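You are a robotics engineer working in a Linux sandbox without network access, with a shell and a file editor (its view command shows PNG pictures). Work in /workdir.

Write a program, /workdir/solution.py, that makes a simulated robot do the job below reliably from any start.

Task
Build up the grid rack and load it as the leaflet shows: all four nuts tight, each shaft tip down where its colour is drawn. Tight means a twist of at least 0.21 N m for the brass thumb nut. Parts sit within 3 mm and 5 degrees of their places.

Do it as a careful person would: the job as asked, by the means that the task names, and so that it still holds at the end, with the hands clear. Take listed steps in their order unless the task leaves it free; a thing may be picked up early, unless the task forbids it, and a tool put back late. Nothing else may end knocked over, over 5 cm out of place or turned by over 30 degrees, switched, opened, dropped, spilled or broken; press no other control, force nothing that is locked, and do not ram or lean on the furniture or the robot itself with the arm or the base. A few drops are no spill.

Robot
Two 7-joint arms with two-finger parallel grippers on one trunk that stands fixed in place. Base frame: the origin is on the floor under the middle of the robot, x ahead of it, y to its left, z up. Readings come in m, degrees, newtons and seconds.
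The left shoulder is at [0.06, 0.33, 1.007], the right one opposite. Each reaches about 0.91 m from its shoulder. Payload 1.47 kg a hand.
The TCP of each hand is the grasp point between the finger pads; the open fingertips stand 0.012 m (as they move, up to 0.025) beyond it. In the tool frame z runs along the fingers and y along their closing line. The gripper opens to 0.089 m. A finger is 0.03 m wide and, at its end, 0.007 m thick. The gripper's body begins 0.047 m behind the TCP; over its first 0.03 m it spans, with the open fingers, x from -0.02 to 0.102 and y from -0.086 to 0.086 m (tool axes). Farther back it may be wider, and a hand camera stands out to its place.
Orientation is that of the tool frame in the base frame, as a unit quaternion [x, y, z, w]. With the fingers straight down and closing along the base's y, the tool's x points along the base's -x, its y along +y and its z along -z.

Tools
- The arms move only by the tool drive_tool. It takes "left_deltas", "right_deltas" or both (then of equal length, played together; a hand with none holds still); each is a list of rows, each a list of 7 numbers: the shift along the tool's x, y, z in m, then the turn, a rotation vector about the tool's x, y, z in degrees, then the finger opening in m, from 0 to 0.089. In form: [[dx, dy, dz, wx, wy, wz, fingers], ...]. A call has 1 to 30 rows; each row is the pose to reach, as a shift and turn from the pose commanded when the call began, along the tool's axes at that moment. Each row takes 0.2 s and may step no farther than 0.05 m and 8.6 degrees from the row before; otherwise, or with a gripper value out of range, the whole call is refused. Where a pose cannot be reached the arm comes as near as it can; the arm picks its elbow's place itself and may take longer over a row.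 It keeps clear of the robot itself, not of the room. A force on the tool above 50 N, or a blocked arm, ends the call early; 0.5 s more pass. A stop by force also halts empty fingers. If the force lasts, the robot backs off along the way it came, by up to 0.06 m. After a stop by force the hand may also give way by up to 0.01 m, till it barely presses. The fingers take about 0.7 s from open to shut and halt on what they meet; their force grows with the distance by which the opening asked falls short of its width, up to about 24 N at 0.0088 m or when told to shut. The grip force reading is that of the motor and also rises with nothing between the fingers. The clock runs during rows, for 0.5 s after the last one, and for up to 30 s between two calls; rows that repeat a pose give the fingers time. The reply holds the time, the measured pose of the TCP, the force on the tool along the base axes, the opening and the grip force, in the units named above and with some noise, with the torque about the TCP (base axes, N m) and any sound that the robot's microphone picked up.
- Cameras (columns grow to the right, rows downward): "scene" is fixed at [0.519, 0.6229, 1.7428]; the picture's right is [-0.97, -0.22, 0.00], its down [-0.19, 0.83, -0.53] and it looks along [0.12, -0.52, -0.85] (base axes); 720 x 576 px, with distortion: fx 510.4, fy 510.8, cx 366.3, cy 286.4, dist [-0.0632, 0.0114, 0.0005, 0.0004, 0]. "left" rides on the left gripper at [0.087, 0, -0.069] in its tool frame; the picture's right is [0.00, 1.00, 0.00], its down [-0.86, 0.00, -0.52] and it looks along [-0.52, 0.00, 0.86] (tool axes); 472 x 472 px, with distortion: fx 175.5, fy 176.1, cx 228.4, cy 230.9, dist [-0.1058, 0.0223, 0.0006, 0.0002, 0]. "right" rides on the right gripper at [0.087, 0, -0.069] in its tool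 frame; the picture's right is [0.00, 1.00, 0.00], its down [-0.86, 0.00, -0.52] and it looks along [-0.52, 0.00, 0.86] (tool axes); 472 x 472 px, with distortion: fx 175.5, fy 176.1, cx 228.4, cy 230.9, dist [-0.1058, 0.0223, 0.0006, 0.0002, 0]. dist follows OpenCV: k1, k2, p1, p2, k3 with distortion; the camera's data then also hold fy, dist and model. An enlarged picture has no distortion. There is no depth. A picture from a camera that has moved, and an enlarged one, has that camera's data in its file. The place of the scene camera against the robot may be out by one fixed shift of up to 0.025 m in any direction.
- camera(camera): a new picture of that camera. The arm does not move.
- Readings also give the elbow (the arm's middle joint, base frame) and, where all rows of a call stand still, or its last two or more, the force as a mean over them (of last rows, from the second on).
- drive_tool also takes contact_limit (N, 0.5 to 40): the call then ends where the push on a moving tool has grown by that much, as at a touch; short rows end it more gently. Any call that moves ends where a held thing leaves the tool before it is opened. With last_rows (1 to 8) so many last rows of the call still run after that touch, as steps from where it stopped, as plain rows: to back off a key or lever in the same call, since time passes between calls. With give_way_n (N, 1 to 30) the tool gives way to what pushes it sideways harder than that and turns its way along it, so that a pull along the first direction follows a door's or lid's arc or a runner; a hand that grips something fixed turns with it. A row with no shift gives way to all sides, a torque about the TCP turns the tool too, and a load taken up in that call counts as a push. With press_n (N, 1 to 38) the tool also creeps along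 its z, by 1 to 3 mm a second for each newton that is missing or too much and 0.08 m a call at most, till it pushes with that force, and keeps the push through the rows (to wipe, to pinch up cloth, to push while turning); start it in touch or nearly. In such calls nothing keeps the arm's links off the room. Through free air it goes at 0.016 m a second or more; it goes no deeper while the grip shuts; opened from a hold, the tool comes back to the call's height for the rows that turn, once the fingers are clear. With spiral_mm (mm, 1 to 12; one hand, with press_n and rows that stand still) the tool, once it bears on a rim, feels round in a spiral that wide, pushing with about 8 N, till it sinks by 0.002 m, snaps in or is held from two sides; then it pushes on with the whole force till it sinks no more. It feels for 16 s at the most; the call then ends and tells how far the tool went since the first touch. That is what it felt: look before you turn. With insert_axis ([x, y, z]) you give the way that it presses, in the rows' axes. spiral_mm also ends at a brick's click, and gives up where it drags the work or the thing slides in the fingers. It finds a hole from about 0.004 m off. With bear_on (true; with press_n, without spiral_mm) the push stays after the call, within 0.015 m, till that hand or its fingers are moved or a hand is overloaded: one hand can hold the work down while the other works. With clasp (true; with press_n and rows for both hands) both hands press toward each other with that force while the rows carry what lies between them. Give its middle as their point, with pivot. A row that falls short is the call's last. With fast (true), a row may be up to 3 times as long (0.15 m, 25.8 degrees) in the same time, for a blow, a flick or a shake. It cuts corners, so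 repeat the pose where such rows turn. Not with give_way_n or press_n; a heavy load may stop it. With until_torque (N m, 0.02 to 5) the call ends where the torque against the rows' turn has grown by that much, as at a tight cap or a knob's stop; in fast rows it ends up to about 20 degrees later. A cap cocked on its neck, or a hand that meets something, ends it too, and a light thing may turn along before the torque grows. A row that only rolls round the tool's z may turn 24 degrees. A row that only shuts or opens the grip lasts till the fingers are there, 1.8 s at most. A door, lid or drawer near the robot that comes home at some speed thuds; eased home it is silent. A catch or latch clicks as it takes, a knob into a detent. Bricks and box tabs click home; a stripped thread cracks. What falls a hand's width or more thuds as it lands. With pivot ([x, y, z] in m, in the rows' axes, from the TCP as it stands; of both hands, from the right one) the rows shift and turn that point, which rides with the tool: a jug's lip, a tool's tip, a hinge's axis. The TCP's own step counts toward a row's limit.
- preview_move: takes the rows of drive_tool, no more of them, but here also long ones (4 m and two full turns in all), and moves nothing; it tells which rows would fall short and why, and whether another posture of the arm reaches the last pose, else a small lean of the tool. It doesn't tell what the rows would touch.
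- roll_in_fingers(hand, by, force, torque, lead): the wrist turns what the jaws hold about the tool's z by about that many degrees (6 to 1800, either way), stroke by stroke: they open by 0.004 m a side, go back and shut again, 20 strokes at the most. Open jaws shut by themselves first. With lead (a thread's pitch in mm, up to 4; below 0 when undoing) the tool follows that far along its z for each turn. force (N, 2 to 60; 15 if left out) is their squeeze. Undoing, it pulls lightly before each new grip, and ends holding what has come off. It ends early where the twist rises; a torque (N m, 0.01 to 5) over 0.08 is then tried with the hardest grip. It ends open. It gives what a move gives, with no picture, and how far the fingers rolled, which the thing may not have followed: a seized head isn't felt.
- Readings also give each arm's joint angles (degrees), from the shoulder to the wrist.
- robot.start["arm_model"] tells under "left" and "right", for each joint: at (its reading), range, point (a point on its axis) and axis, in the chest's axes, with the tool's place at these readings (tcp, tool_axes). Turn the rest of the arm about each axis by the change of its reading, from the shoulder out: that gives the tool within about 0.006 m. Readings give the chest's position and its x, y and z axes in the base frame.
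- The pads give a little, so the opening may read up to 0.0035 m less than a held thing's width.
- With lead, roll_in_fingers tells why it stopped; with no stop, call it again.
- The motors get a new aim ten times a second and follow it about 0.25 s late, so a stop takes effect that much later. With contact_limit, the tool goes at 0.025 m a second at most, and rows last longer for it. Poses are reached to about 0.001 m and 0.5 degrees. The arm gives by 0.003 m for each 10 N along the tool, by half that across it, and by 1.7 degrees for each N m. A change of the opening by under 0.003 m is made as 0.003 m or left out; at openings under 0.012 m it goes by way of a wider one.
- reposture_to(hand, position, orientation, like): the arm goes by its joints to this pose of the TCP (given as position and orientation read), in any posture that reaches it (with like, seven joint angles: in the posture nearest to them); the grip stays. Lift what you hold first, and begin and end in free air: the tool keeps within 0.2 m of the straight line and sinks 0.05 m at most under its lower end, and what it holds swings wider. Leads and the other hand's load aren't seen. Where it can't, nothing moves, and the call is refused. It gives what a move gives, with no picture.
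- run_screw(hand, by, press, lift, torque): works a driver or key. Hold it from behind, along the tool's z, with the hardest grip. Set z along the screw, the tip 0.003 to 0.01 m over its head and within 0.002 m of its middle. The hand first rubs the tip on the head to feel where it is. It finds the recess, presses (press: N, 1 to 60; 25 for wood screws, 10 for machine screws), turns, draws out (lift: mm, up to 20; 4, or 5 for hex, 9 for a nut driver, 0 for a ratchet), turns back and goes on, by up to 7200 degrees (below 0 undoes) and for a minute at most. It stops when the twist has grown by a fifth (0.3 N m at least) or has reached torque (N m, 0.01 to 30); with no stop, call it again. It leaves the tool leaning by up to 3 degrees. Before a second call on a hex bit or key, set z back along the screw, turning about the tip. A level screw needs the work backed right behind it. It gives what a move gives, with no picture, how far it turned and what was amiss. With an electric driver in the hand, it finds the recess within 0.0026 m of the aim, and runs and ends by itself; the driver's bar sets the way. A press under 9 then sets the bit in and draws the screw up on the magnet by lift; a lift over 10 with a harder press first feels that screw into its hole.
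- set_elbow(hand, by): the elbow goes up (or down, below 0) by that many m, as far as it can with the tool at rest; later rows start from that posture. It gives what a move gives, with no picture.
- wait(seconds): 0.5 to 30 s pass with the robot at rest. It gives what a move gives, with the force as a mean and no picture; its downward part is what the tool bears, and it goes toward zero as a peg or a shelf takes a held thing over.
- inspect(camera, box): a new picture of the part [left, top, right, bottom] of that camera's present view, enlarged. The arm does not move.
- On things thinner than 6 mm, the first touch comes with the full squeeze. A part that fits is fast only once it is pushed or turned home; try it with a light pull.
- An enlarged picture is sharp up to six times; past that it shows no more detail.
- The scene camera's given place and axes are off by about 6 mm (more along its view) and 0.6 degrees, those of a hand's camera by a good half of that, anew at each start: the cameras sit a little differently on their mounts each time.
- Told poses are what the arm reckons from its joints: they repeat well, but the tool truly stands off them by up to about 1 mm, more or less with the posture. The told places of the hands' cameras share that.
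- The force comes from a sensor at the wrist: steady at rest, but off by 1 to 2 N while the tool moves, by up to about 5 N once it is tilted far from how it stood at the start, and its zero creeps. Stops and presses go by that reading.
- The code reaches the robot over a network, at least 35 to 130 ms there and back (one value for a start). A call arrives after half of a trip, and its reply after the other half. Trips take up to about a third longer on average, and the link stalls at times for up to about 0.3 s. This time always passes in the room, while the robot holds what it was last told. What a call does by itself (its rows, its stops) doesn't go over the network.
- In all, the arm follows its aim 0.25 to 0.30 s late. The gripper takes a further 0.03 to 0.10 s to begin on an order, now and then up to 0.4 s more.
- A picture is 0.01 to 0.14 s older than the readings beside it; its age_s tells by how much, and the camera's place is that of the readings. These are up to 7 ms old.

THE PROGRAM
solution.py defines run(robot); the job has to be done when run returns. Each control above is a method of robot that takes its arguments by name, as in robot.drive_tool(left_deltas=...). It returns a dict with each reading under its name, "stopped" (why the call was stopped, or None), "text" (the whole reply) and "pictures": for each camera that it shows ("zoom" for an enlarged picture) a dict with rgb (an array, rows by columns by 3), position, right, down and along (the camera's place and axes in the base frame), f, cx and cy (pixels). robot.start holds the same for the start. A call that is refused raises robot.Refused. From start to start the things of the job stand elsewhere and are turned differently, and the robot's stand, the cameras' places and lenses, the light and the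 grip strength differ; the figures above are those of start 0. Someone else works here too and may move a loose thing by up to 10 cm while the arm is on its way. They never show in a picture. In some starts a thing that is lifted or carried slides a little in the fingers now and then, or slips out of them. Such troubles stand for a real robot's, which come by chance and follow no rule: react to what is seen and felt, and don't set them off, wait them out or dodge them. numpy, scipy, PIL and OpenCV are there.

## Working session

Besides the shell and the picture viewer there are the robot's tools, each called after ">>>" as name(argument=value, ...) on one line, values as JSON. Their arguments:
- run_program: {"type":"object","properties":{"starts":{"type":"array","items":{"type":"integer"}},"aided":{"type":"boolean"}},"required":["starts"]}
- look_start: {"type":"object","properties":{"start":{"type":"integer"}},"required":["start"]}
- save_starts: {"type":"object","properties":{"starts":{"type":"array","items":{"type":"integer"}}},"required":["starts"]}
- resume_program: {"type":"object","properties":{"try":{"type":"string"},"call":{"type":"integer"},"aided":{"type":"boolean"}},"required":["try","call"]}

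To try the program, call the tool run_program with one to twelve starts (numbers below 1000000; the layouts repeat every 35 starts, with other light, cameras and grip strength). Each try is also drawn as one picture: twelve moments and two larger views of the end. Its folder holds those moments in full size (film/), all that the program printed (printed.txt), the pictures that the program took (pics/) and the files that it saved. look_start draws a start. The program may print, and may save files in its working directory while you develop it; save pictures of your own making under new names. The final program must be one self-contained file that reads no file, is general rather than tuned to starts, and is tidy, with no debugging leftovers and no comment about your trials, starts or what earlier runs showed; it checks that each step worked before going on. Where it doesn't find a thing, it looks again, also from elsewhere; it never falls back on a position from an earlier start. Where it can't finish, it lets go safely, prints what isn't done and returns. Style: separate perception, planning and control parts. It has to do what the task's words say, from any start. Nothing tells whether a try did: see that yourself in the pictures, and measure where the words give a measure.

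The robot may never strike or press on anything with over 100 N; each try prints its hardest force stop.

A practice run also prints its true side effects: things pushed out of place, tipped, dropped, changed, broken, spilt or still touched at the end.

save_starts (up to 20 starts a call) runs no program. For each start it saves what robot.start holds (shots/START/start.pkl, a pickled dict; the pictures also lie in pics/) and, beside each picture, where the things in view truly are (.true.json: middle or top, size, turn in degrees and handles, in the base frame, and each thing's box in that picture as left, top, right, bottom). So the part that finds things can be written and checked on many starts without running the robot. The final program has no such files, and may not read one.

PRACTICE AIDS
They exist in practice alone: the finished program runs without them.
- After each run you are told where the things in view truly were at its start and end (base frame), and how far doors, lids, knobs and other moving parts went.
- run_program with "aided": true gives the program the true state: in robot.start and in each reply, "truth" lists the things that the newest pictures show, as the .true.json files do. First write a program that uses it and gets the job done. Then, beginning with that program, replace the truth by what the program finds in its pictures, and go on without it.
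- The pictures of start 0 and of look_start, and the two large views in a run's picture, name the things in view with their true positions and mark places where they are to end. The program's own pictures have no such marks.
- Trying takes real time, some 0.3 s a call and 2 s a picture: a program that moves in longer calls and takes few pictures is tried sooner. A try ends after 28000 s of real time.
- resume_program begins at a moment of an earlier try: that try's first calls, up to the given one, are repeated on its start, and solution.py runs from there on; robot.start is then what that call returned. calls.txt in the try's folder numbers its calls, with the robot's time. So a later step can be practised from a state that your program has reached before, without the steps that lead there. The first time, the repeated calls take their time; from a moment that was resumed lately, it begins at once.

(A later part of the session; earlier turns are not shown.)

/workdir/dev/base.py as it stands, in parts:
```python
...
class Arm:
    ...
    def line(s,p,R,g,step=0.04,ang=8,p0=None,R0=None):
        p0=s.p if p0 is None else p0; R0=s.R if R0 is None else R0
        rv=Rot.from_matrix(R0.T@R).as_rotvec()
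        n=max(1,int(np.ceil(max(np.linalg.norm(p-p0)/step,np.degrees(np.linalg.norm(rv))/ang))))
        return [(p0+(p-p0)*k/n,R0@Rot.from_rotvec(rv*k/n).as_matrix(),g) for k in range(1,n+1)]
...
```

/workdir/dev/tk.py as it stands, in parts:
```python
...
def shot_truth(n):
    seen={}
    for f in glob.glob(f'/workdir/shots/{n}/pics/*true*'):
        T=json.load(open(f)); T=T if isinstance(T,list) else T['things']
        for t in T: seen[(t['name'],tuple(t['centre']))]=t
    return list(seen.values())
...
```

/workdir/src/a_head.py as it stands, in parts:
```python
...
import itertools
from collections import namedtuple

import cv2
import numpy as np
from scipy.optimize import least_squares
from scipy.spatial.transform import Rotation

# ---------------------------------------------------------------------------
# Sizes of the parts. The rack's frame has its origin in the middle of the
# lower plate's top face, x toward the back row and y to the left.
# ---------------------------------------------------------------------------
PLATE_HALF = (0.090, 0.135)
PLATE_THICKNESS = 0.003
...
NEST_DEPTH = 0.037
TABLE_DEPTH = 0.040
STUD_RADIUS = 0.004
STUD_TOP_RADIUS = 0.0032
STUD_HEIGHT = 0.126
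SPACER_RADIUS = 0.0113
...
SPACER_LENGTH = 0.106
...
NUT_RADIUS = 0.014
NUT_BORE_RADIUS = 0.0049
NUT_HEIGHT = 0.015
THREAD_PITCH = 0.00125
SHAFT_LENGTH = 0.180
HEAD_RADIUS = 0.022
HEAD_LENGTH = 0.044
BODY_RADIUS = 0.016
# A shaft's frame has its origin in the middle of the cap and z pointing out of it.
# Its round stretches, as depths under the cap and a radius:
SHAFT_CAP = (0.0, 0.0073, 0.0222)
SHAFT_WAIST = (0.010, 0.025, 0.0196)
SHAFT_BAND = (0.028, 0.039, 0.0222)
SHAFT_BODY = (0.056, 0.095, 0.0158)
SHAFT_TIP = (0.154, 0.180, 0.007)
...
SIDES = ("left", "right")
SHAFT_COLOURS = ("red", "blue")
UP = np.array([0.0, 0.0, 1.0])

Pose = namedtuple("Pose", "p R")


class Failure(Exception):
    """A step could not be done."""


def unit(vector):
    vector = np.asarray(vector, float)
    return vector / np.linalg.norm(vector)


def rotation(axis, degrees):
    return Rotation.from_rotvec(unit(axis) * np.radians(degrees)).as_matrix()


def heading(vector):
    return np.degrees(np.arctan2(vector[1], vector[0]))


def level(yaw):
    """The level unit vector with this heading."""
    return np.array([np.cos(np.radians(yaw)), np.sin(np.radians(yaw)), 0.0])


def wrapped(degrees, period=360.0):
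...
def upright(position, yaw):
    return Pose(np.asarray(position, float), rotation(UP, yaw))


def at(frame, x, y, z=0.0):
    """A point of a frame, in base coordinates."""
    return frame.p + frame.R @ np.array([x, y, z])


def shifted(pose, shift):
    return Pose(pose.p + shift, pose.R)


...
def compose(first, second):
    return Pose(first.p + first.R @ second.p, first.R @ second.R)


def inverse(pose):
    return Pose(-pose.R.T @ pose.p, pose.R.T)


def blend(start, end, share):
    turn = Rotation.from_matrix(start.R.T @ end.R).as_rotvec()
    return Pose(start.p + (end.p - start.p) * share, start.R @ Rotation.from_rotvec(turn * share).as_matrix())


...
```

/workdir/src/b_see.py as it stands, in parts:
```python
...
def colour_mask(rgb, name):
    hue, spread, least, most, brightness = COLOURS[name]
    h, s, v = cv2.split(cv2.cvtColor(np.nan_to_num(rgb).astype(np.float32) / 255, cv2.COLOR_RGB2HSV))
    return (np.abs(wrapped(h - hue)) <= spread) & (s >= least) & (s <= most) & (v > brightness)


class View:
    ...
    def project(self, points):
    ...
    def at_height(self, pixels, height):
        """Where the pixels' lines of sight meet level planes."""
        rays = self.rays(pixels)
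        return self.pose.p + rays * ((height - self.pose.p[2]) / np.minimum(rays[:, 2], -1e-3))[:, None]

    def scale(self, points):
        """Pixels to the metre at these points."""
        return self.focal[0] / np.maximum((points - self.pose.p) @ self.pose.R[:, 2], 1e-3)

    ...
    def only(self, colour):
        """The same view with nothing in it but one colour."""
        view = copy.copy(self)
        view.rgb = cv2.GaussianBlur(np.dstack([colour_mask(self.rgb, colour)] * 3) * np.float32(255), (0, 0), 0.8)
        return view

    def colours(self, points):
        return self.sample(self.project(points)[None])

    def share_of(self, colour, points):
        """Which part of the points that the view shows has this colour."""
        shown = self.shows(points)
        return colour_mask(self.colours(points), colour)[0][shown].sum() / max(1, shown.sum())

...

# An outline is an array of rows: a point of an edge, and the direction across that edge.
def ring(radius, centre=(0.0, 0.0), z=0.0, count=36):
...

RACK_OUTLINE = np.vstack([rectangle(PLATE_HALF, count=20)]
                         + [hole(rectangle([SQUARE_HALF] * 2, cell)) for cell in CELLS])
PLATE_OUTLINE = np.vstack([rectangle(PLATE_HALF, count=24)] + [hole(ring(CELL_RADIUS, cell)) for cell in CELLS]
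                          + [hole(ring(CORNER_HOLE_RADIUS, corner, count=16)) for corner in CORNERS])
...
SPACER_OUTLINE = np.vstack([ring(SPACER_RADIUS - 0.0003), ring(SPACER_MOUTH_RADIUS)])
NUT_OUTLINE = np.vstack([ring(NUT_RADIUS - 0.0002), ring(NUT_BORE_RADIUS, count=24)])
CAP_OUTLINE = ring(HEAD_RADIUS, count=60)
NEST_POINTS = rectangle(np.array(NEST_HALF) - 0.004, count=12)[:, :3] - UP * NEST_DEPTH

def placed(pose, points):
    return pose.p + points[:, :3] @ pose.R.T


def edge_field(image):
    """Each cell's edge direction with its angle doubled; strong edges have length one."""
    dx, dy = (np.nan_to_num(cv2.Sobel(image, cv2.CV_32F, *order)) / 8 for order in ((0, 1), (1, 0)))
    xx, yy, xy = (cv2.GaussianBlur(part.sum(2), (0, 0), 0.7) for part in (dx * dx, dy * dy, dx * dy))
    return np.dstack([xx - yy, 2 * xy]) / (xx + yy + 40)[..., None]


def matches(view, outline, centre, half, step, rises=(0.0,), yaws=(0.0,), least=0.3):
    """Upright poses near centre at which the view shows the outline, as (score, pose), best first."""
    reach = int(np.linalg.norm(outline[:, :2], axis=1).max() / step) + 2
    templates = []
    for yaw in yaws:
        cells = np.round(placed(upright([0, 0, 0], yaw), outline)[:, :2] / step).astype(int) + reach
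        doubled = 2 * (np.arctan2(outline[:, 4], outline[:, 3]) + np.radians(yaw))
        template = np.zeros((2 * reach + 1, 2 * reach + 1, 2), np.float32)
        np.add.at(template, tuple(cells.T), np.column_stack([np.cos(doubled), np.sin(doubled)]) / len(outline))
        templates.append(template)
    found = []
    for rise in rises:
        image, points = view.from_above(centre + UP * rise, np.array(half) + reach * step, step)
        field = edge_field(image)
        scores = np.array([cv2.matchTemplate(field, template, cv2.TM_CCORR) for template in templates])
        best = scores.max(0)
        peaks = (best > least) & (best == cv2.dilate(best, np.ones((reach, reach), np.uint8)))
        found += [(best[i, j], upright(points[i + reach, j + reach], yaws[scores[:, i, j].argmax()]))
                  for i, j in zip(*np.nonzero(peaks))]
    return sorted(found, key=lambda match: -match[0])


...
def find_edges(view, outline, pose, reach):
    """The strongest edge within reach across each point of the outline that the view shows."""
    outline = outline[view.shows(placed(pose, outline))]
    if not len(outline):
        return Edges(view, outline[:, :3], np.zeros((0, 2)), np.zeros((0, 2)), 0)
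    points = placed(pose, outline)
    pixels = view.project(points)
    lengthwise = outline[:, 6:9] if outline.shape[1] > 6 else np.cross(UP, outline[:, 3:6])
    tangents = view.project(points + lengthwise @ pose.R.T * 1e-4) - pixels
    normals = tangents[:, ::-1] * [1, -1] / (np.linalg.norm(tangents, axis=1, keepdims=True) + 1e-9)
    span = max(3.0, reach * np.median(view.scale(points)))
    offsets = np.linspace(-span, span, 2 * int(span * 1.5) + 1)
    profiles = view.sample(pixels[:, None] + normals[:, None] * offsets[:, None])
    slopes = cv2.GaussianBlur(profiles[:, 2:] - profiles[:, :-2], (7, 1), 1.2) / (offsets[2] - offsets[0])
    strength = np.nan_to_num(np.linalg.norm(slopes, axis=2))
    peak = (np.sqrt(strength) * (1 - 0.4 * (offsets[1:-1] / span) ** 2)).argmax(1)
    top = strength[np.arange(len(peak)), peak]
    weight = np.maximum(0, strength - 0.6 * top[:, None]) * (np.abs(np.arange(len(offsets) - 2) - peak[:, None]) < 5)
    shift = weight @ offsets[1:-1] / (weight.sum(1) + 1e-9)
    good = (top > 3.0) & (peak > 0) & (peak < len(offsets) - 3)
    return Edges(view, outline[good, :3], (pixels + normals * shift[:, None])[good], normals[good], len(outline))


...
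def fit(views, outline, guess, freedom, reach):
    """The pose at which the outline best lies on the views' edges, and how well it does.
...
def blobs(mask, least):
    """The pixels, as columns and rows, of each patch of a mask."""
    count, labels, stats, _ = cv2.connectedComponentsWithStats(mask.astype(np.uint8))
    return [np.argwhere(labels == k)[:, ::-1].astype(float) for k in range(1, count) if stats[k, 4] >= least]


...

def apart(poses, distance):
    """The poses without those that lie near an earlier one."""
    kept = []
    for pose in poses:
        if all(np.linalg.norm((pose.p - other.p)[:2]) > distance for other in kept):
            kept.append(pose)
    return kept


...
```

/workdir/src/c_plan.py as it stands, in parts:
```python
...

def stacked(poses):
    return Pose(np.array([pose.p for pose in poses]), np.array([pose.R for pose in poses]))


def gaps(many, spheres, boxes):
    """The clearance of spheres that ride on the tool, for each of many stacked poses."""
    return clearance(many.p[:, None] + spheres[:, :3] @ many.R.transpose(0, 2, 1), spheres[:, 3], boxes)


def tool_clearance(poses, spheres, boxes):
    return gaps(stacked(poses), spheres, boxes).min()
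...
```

View /workdir/start0/pics/000_scene.png

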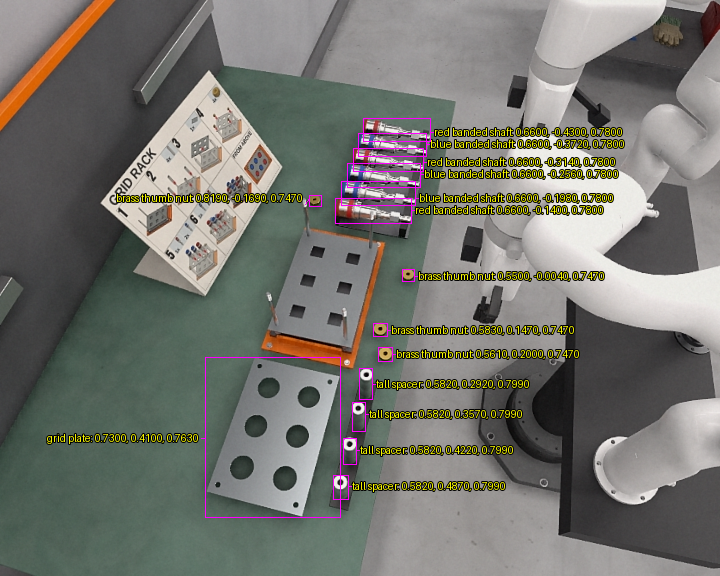

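```bash
cd /workdir; ls runs | tail -30; ls runs/022_start3 runs/022_start3/film; nproc; free -g; python3 - <<'E'
exec(open('dev/tk.py').read())
for t in shot_truth(0): print({k:v for k,v in t.items() if k not in('box',)})
E
```

```text
009_start2
010_start2
011_start2
012_start2
013_start2
014_start2
015_start2
016_start2
017_start2
018_start2
019_start2
020_start0
020_start1
020_start12
020_start15
020_start18
020_start19
020_start4
020_start5
020_start8
020_start9
021_start0
021_start12
021_start2
022_start0
022_start12
022_start15
022_start3
022_start5
022_start6
runs/022_start3:
calls.txt
film
film.png
log.txt
pics
printed.txt
solution.py
views.pkl

runs/022_start3/film:
00_0s.png
01_29s.png
02_80s.png
03_123s.png
04_176s.png
05_247s.png
06_388s.png
07_537s.png
08_668s.png
09_786s.png
10_970s.png
11_1077s.png
2
               total        used        free      shared  buff/cache   available
Mem:               3           0           3           0           0           3
Swap:              0           0           0
{'name': 'grid plate', 'centre': [0.73, 0.41, 0.763], 'size': [0.27, 0.18, 0.003], 'yaw': -90.0, 'tilt': 0, 'foot_top_z': [0.762, 0.765]}
{'name': 'tall spacer', 'centre': [0.582, 0.487, 0.799], 'size': [0.023, 0.023, 0.106], 'yaw': -90.0, 'tilt': 0, 'foot_top_z': [0.746, 0.852]}
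{'name': 'tall spacer', 'centre': [0.582, 0.422, 0.799], 'size': [0.023, 0.023, 0.106], 'yaw': -90.0, 'tilt': 0, 'foot_top_z': [0.746, 0.852]}
{'name': 'tall spacer', 'centre': [0.582, 0.357, 0.799], 'size': [0.023, 0.023, 0.106], 'yaw': -90.0, 'tilt': 0, 'foot_top_z': [0.746, 0.852]}
{'name': 'tall spacer', 'centre': [0.582, 0.292, 0.799], 'size': [0.023, 0.023, 0.106], 'yaw': -90.0, 'tilt': 0, 'foot_top_z': [0.746, 0.852]}
{'name': 'red banded shaft', 'centre': [0.66, -0.14, 0.78], 'size': [0.047, 0.047, 0.18], 'yaw': 0.0, 'tilt': 90, 'foot_top_z': [0.756, 0.804]}
{'name': 'blue banded shaft', 'centre': [0.66, -0.198, 0.78], 'size': [0.047, 0.047, 0.18], 'yaw': 0.0, 'tilt': 90, 'foot_top_z': [0.756, 0.804]}
{'name': 'blue banded shaft', 'centre': [0.66, -0.256, 0.78], 'size': [0.047, 0.047, 0.18], 'yaw': 0.0, 'tilt': 90, 'foot_top_z': [0.756, 0.804]}
{'name': 'red banded shaft', 'centre': [0.66, -0.314, 0.78], 'size': [0.047, 0.047, 0.18], 'yaw': 0.0, 'tilt': 90, 'foot_top_z': [0.756, 0.804]}
{'name': 'blue banded shaft', 'centre': [0.66, -0.372, 0.78], 'size': [0.047, 0.047, 0.18], 'yaw': 0.0, 'tilt': 90, 'foot_top_z': [0.756, 0.804]}
{'name': 'red banded shaft', 'centre': [0.66, -0.43, 0.78], 'size': [0.047, 0.047, 0.18], 'yaw': 0.0, 'tilt': 90, 'foot_top_z': [0.756, 0.804]}
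{'name': 'brass thumb nut', 'centre': [0.561, 0.2, 0.747], 'size': [0.028, 0.028, 0.015], 'yaw': 134.0, 'tilt': 0, 'foot_top_z': [0.74, 0.755]}
{'name': 'brass thumb nut', 'centre': [0.583, 0.147, 0.747], 'size': [0.028, 0.028, 0.015], 'yaw': 173.0, 'tilt': 0, 'foot_top_z': [0.74, 0.755]}
{'name': 'brass thumb nut', 'centre': [0.55, -0.004, 0.747], 'size': [0.028, 0.028, 0.015], 'yaw': -95.0, 'tilt': 0, 'foot_top_z': [0.74, 0.755]}
{'name': 'brass thumb nut', 'centre': [0.819, -0.169, 0.747], 'size': [0.028, 0.028, 0.015], 'yaw': 11.0, 'tilt': 0, 'foot_top_z': [0.74, 0.755]}
```

```bash
cd /workdir; mkdir -p old; cp -r src old/src_022; python3 - <<'E'
import re
s=open('src/a_head.py').read()
s=s.replace('''from collections import namedtuple

import cv2
import numpy as np
from scipy.optimize import least_squares
from scipy.spatial.transform import Rotation
''','''from collections import namedtuple
from dataclasses import dataclass

import cv2
import numpy as np
from scipy.ndimage import maximum_filter1d
from scipy.optimize import least_squares
from scipy.sparse import csr_matrix
from scipy.sparse.csgraph import dijkstra
from scipy.spatial import cKDTree
from scipy.spatial.transform import Rotation
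''')
s=s.replace('''TABLE_DEPTH = 0.040
''','''TABLE_DEPTH = 0.040
TABLE_FRONT = -0.22
''')
s=s.replace('''NUT_HEIGHT = 0.015
THREAD_PITCH = 0.00125
''','''NUT_DISC = 0.0085
NUT_BOSS_RADIUS = 0.0075
NUT_HEIGHT = 0.015
''')
s=s.replace('HEAD_LENGTH = 0.044','HEAD_LENGTH = 0.049')
s=s.replace('''# A shaft's frame has its origin in the middle of the cap and z pointing out of it.
# Its round stretches, as depths under the cap and a radius:
''','''# A part's frame has its origin in the middle of its top face and z pointing out of it.
# A round stretch is given by two depths under that face and a radius.
''')
s=s.replace('SHAFT_BODY = (0.056, 0.095, 0.0158)','SHAFT_BODY = (0.060, 0.095, 0.0158)')
s=s.replace('''SHAFT_COLOURS = ("red", "blue")
UP = np.array([0.0, 0.0, 1.0])

Pose = namedtuple("Pose", "p R")

''','''UP = np.array([0.0, 0.0, 1.0])

Pose = namedtuple("Pose", "p R")
Kind = namedtuple("Kind", "name colour length stretches")

PLATE = Kind("grid plate", "steel", PLATE_THICKNESS, ())
SPACER = Kind("spacer", "steel", SPACER_LENGTH, ((0.0, SPACER_LENGTH, SPACER_RADIUS),))
NUT = Kind("nut", "brass", NUT_HEIGHT, ((0.0, NUT_DISC, NUT_RADIUS), (NUT_DISC, NUT_HEIGHT, NUT_BOSS_RADIUS)))
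SHAFTS = {colour: Kind(f"{colour} shaft", colour, SHAFT_LENGTH,
                       ((0.0, 0.060, HEAD_RADIUS), SHAFT_BODY, (0.095, 0.154, 0.013), SHAFT_TIP))
          for colour in ("red", "blue")}


@dataclass(eq=False)
class Part:
    kind: Kind
    pose: Pose

    @property
    def middle(self):
        return at(self.pose, 0, 0, -self.kind.length / 2)

    @property
    def lean(self):
        return np.degrees(np.arccos(np.clip(self.pose.R[2, 2], -1, 1)))

''')
s=s.replace('''def at(frame, x, y, z=0.0):''','''def pointing(position, axis):
    """The frame with this z axis and a level y axis."""
    lean = np.degrees(np.arctan2(np.hypot(axis[0], axis[1]), axis[2]))
    return Pose(np.asarray(position, float), rotation(UP, heading(axis)) @ rotation([0, 1, 0], lean))


def at(frame, x, y, z=0.0):''')
s=s.replace('''    return Pose(first.p + first.R @ second.p, first.R @ second.R)''','''    return Pose(first.p + second.p @ first.R.T, first.R @ second.R)''')
s=s.replace('''def blend(start, end, share):''','''def stacked(poses):
    """Many poses as one, for the functions that work on many at once."""
    return Pose(np.array([pose.p for pose in poses]), np.array([pose.R for pose in poses]))


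def among(many, index):
    return Pose(many.p[index], many.R[index])


def blend(start, end, share):''')
open('src/a_head.py','w').write(s)

s=open('src/b_see.py').read()
s=s.replace('''    def colours(self, points):
        return self.sample''','''    def within(self, frame):
        """The same view in the coordinates of another frame."""
        view = copy.copy(self)
        view.pose = compose(inverse(frame), self.pose)
        return view

    def colours(self, points):
        return self.sample''')
a=s.index('# An outline is an array'); b=s.index('RACK_OUTLINE =')
s=s[:a]+'''# An outline is an array of rows: a point of an edge, and the direction along that edge.
def ring(radius, centre=(0.0, 0.0), z=0.0, count=36):
    turn = np.arange(count) * 2 * np.pi / count
    outward = np.column_stack([np.cos(turn), np.sin(turn), np.zeros(count)])
    return np.hstack([outward * radius + [*centre, z], np.cross(UP, outward)])


def rectangle(half, centre=(0.0, 0.0), counts=(6, 6)):
    rows = []
    for sign in (-1, 1):
        rows += [[x * half[0], sign * half[1], 0, -sign, 0, 0] for x in np.linspace(-0.8, 0.8, counts[0])]
        rows += [[sign * half[0], y * half[1], 0, 0, sign, 0] for y in np.linspace(-0.8, 0.8, counts[1])]
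    return np.array(rows) + [*centre, 0, 0, 0, 0]


def hole(outline):
    return outline * [1, 1, 1, -1, -1, -1]


'''+s[b:]
s=s.replace('rectangle(PLATE_HALF, count=20)','rectangle(PLATE_HALF, counts=(20, 20))').replace('rectangle(PLATE_HALF, count=24)','rectangle(PLATE_HALF, counts=(24, 24))').replace('0.004, count=12)','0.004, counts=(12, 12))')
s=s.replace('CAP_OUTLINE = ring(HEAD_RADIUS, count=60)','''CAP_OUTLINE = ring(HEAD_RADIUS, z=-0.003, count=60)
LYING_SPACER_OUTLINE = rectangle((SPACER_LENGTH / 2, SPACER_RADIUS), counts=(24, 6))''')
s=s.replace('''        doubled = 2 * (np.arctan2(outline[:, 4], outline[:, 3]) + np.radians(yaw))''','''        doubled = 2 * (np.arctan2(outline[:, 4], outline[:, 3]) + np.radians(yaw + 90))''')
s=s.replace('''    lengthwise = outline[:, 6:9] if outline.shape[1] > 6 else np.cross(UP, outline[:, 3:6])
    tangents = view.project(points + lengthwise @ pose.R.T * 1e-4) - pixels''','''    tangents = view.project(points + outline[:, 3:] @ pose.R.T * 1e-4) - pixels''')
s=s.replace('SHAFT_COLOURS','SHAFTS')
s=s[:s.index('def apart(poses')]+'''def apart(parts):
    """The parts without those that take up the place of an earlier one."""
    kept = []
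    for part in parts:
        if all(other.kind != part.kind or np.linalg.norm(part.middle - other.middle) > 1.3 * part.kind.stretches[0][2]
               for other in kept):
            kept.append(part)
    return kept


def locate(view, outline, guess, within, rise=0.0):
    """A level, round face that lies within a distance of the guess, or None; rise is its play in height."""
    step = max(np.linalg.norm(outline[:, :2], axis=1).max() / 20, 1 / view.scale(guess))
    rises = np.linspace(-rise, rise, 2 * int(rise / 0.004) + 1) if rise > 0.004 else [0.0]
    found = matches(view, outline, guess, (within, within), step, rises, least=0.4)
    if not found:
        return None
    return fit([view], outline, found[0][1], (within, within, rise, 0, 0, 0), max(2 * step, 0.001))[0].p


def find_top(view, kind, guess, within, rise=0.0, plugged=False):
    """The middle of an upright part's top face near the guess, or None; plugged if a stud stands out of it."""
    if kind.colour in SHAFTS:
        return locate(view.only(kind.colour), CAP_OUTLINE, guess, within, rise)
    outline = NUT_OUTLINE if kind == NUT else SPACER_OUTLINE
    top = locate(view, outline[:36] if plugged else outline, guess, within, rise)
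    if top is None or (kind == NUT and view.share_of("brass", placed(upright(top, 0.0), ring(0.0095))) < 0.5):
        return None
    return top


def plate_outline(view, pose):
    """The grid plate's edges without those whose wall faces the camera and so shows a second edge."""
    toward = (view.pose.p - pose.p) @ pose.R - PLATE_OUTLINE[:, :3]
    return PLATE_OUTLINE[(toward * np.cross(PLATE_OUTLINE[:, 3:], UP)).sum(1) < 0.08 * toward[:, 2]]


def fit_plate(view, guesses):
    """The frame of the grid plate's top face near the first of the guesses that leads to it, or None."""
    best, least = None, 0.35
    for guess in guesses:
        pose, quality = fit([view], plate_outline, guess, (0.015, 0.015, 0.025, 10, 10, 6), 0.008)
        if quality > least:
            best, least = pose, quality
        if quality > 0.55:
            break
    return best


def find_plate(view, centre, half, rises, slopes=((0, 0),)):
    """The frame of the grid plate's top face, in planes that slope by these angles about x and y."""
    for about_x, about_y in slopes:
        plane = Pose(centre, rotation([1, 0, 0], about_x) @ rotation([0, 1, 0], about_y))
        found = matches(view.within(plane), PLATE_OUTLINE, np.zeros(3), half, 0.004, rises, np.arange(-90, 90, 4))
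        pose = fit_plate(view, [compose(plane, pose) for _, pose in found[:2]])
        if pose is not None:
            return pose
    return None


def find_spacers(view, centre, half):
    """The spacers that stand near centre, with their tops at its height."""
    spacers = []
    for _, pose in matches(view, SPACER_OUTLINE, centre, half, 0.001, least=0.6)[:12]:
        pose, _ = fit([view], SPACER_OUTLINE, pose, (0.005, 0.005, 0, 0, 0, 0), 0.002)
        face, bore = (np.median(view.colours(placed(pose, ring(radius)))[0], axis=0) for radius in (0.0083, 0.0035))
        if face.min() > 0.7 * face.max() and face.min() > 1.5 * bore.max():
            spacers.append(Part(SPACER, pose))
    return apart(spacers)


def find_nuts(view, floor):
    """The nuts that lie flat at the height floor."""
    nuts = []
    for patch in blobs(colour_mask(view.rgb, "brass"), 12):
        spots = view.at_height(patch, floor + NUT_HEIGHT)
        if 0.015 < np.ptp(spots, axis=0).max() < 0.09:
            for _, pose in matches(view, NUT_OUTLINE, spots.mean(0), np.ptp(spots, axis=0)[:2] / 2, 0.001)[:3]:
                pose, quality = fit([view], NUT_OUTLINE, pose, (0.01, 0.01, 0, 0, 0, 0), 0.005)
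                if quality > 0.5 and view.share_of("brass", placed(pose, ring(0.0095))) > 0.6:
                    nuts.append(Part(NUT, pose))
    return apart(nuts)


def sideways(view, pose):
    """In a round part's frame: the camera's place, and unit vectors square to the axis toward it and aside."""
    eye = (view.pose.p - pose.p) @ pose.R
    toward = unit(eye * [1, 1, 0] + [1e-9, 0, 0])
    return eye, toward, np.array([-toward[1], toward[0], 0.0])


def flanks(sight, radius, depths):
    """The two straight borders of a round stretch."""
    eye, toward, aside = sight
    near = min(0.9, radius / (eye @ toward + 1e-9))
    points = radius * (toward * near + np.outer([-1, 1], aside) * np.sqrt(1 - near ** 2))
    points = (points - np.multiply.outer(depths, [UP, UP])).reshape(-1, 3)
    return np.hstack([points, np.tile(UP, (len(points), 1))])


def arc(sight, radius, depth, span=1.0, count=15):
    """The part of a rim that lies on the camera's side, or with a radius below zero on the far side."""
    _, toward, aside = sight
    turn = np.linspace(-span, span, count)[:, None]
    return np.hstack([(toward * np.cos(turn) + aside * np.sin(turn)) * radius - UP * depth,
                      aside * np.cos(turn) - toward * np.sin(turn)])


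def head_outline(view, pose):
    """The borders of the colour on a shaft's cap and band."""
    sight = eye, toward, _ = sideways(view, pose)
    radius = SHAFT_BAND[2]
    rows = [flanks(sight, radius, (0.003, 0.005)), arc(sight, radius, SHAFT_CAP[1])]
    if eye[2] > 0.6 * eye @ toward:
        rows.append(arc(sight, -radius, 0.003, 1.3))
    if abs(eye[2]) < 2 * eye @ toward:
        rows += [flanks(sight, radius, np.linspace(*SHAFT_BAND[:2], 7)[1:-1]),
                 arc(sight, radius, SHAFT_BAND[0]), arc(sight, radius, SHAFT_BAND[1])]
    return np.vstack(rows)


def bush_outline(kind):
    """The outline of a spacer or a nut, as a function of view and pose."""
    _, length, radius = kind.stretches[0]
    top = NUT_OUTLINE if kind == NUT else SPACER_OUTLINE
    bottom = top - [0, 0, kind.length, 0, 0, 0]
    if kind == NUT:
        bottom = np.vstack([ring(radius, z=-length), ring(NUT_BOSS_RADIUS, z=-kind.length, count=24), bottom[36:]])

    def outline(view, pose):
        sight = eye, toward, _ = sideways(view, pose)
        level_with = eye[2] + np.array([0.0, length])
        rows = [arc(sight, radius, depth, 1.4) for depth, facing in zip((0.0, length), level_with * [1, -1])
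                if -3 * eye @ toward < facing <= 0.2 * eye @ toward]
        rows += [face for face, facing in zip((top, bottom), level_with * [1, -1]) if facing > 0.2 * eye @ toward]
        if abs(level_with.mean()) < 3 * eye @ toward:
            rows.append(flanks(sight, radius, np.linspace(0, length, int(length / 0.003) + 3)[1:-1]))
        return np.vstack(rows)

    return outline


def traced(views, kind):
    """The views as a round part is best traced in them, and its outline there."""
    if kind.colour in SHAFTS:
        return [view.only(kind.colour) for view in views], head_outline
    return views, bush_outline(kind)


def likeness(view, part):
    """How well the colours in the view suit a round part, up to one."""
    sight = sideways(view, part.pose)

    def share(colour, top, bottom, radius):
        points = np.vstack([arc(sight, radius, depth, 0.9, 5) for depth in np.linspace(top, bottom, 7)[1:-1]])
        return colour_mask(view.colours(placed(part.pose, points)), colour).mean()

    if part.kind.colour not in SHAFTS:
        return share(part.kind.colour, *part.kind.stretches[0][:2], 0.6 * part.kind.stretches[0][2])
    band, cap, waist, body = (share(part.kind.colour, *stretch) for stretch in (SHAFT_BAND, SHAFT_CAP, SHAFT_WAIST, SHAFT_BODY))
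    return 0.4 * band + 0.3 * cap + 0.15 * (share("steel", *SHAFT_BODY) + share("steel", *SHAFT_TIP)) - waist - body


def refit(view, part):
    """The part where a close view shows it after a small shift, or None."""
    if part.kind == PLATE:
        pose = fit_plate(view, [part.pose])
        return None if pose is None else Part(PLATE, pose)
    if part.lean < 8:
        top = find_top(view, part.kind, part.pose.p, 0.008)
        return None if top is None else Part(part.kind, Pose(top, part.pose.R))
    freedom = (0, 0.01, 0.01, 15, 0, 0) if abs(part.lean - 90) < 45 else (0.008, 0.008, 0, 0, 0, 0)
    pose, quality = fit(*traced([view], part.kind), part.pose, freedom, 0.004)
    return Part(part.kind, pose) if quality > 0.3 else None


def find_shafts(view, height):
    """The shafts that lie with their axes near this height."""
    found = []
    for kind in SHAFTS.values():
        for patch in blobs(colour_mask(view.rgb, kind.colour), 20):
            spots = view.at_height(patch, height + 0.7 * HEAD_RADIUS)
            if not 0.03 < np.ptp(spots, axis=0).max() < 0.075:
                continue
            band = np.append(spots.mean(0)[:2], height)
            across = heading(np.linalg.svd(spots - spots.mean(0), full_matrices=False)[2][0])
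            axes = [level(across + side + turn) for side in (-90, 90) for turn in range(-30, 31, 10)]
            guess = max((Part(kind, pointing(band + axis * np.mean(SHAFT_BAND[:2]), axis)) for axis in axes),
                        key=lambda shaft: likeness(view, shaft))
            shaft = refit(view, guess) if likeness(view, guess) > 0.3 else None
            if shaft is not None and likeness(view, shaft) > 0.6:
                found.append(shaft)
    return apart(sorted(found, key=lambda shaft: -likeness(view, shaft)))


# A place in a view where a part may lie: points along the line of sight, and the depths
# under the part's top face at which that line may meet its axis.
Sighting = namedtuple("Sighting", "line depths")


def sightings(view, kind, centre, radius, table):
    """Where a view may show a round part, however it lies."""
    if kind == SPACER:
        floor, half = np.append(centre[:2], table), (radius, radius)
        tops = matches(view, SPACER_OUTLINE, floor, half, 0.001, (0.08, 0.11, 0.145), least=0.5)
        sides = matches(view, LYING_SPACER_OUTLINE, floor, half, 0.002, (0.015, 0.045), np.arange(0, 180, 3), 0.45)
        spots = [(view.project(pose.p), depths) for found, depths in ((tops, (0.0,)), (sides, (SPACER_LENGTH / 2,)))
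                 for _, pose in found[:12]]
    else:
        depths = (NUT_HEIGHT / 3,) if kind == NUT else (np.mean(SHAFT_BAND[:2]), np.mean(SHAFT_CAP[:2]))
        patches = sorted(blobs(colour_mask(view.rgb, kind.colour), 20), key=len, reverse=True)
        spots = [(patch.mean(0), depths) for patch in patches
                 if 0.015 < np.ptp(view.at_height(patch, table), axis=0).max() < 0.15]
    heights = table + np.arange(0.003, 0.235, 0.003)
    return [Sighting(view.at_height(np.tile(pixel, (len(heights), 1)), heights), depths) for pixel, depths in spots]


def directions(count):
    """Unit vectors spread evenly over all sides, with straight up and straight down among them."""
    return [level(137.508 * k) * np.sqrt(1 - z * z) + UP * z for k, z in enumerate(np.linspace(1, -1, count))]


def edge_support(view, centre):
    """A function that tells how well the view's edges follow an outline at a pose, for each of many shifts."""
    shrink = min(1.0, 1 / (0.0011 * view.scale(centre)))
    field = edge_field(cv2.resize(view.rgb, None, fx=shrink, fy=shrink, interpolation=cv2.INTER_AREA))

    def support(outline, pose, shifts):
        points = placed(pose, outline)
        tangents = view.project(points + outline[:, 3:] @ pose.R.T * 1e-4) - view.project(points)
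        doubled = -2 * np.arctan2(tangents[:, 1], tangents[:, 0])
        pixels = ((view.project(points + shifts[:, None]) + 0.5) * shrink - 0.5).astype(np.float32)
        edges = cv2.remap(field, pixels[..., 0], pixels[..., 1], cv2.INTER_LINEAR)
        return (edges[..., 0] @ np.cos(doubled) + edges[..., 1] @ np.sin(doubled)) / len(outline)

    return support


def measure(views, kind, sighting, table):
    """The round part, lying in any way, that views from several sides show at a sighting; or None."""
    tinted, outline = traced(views, kind)
    centre = sighting.line[len(sighting.line) // 5]
    supports = [edge_support(view, centre) for view in tinted]
    seeds = []
    for axis, depth in itertools.product(directions(600 if kind == SPACER else 200), sighting.depths):
        pose = pointing(centre + axis * depth, axis)
        score = sum(support(outline(view, pose), pose, sighting.line - centre) for view, support in zip(tinted, supports))
        score[sighting.line[:, 2] + min(axis[2] * depth, axis[2] * (depth - kind.length)) < table - 0.005] = -np.inf
        seeds.append((score.max(), shifted(pose, sighting.line[score.argmax()] - centre)))
    best, least = None, 0.45
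    for _, seed in sorted(seeds, key=lambda seed: -seed[0])[:8]:
        pose, quality = fit(tinted, outline, seed, (0.008, 0.008, 0.012, 20, 20, 0), 0.003)
        part = Part(kind, pointing(pose.p, pose.R[:, 2]))
        if quality > least and max(likeness(view, part) for view in views) > 0.5:
            best, least = part, quality
    return best

'''
open('src/b_see.py','w').write(s)
E
python3 -m py_compile src/b_see.py
```

```text
(no output)
```

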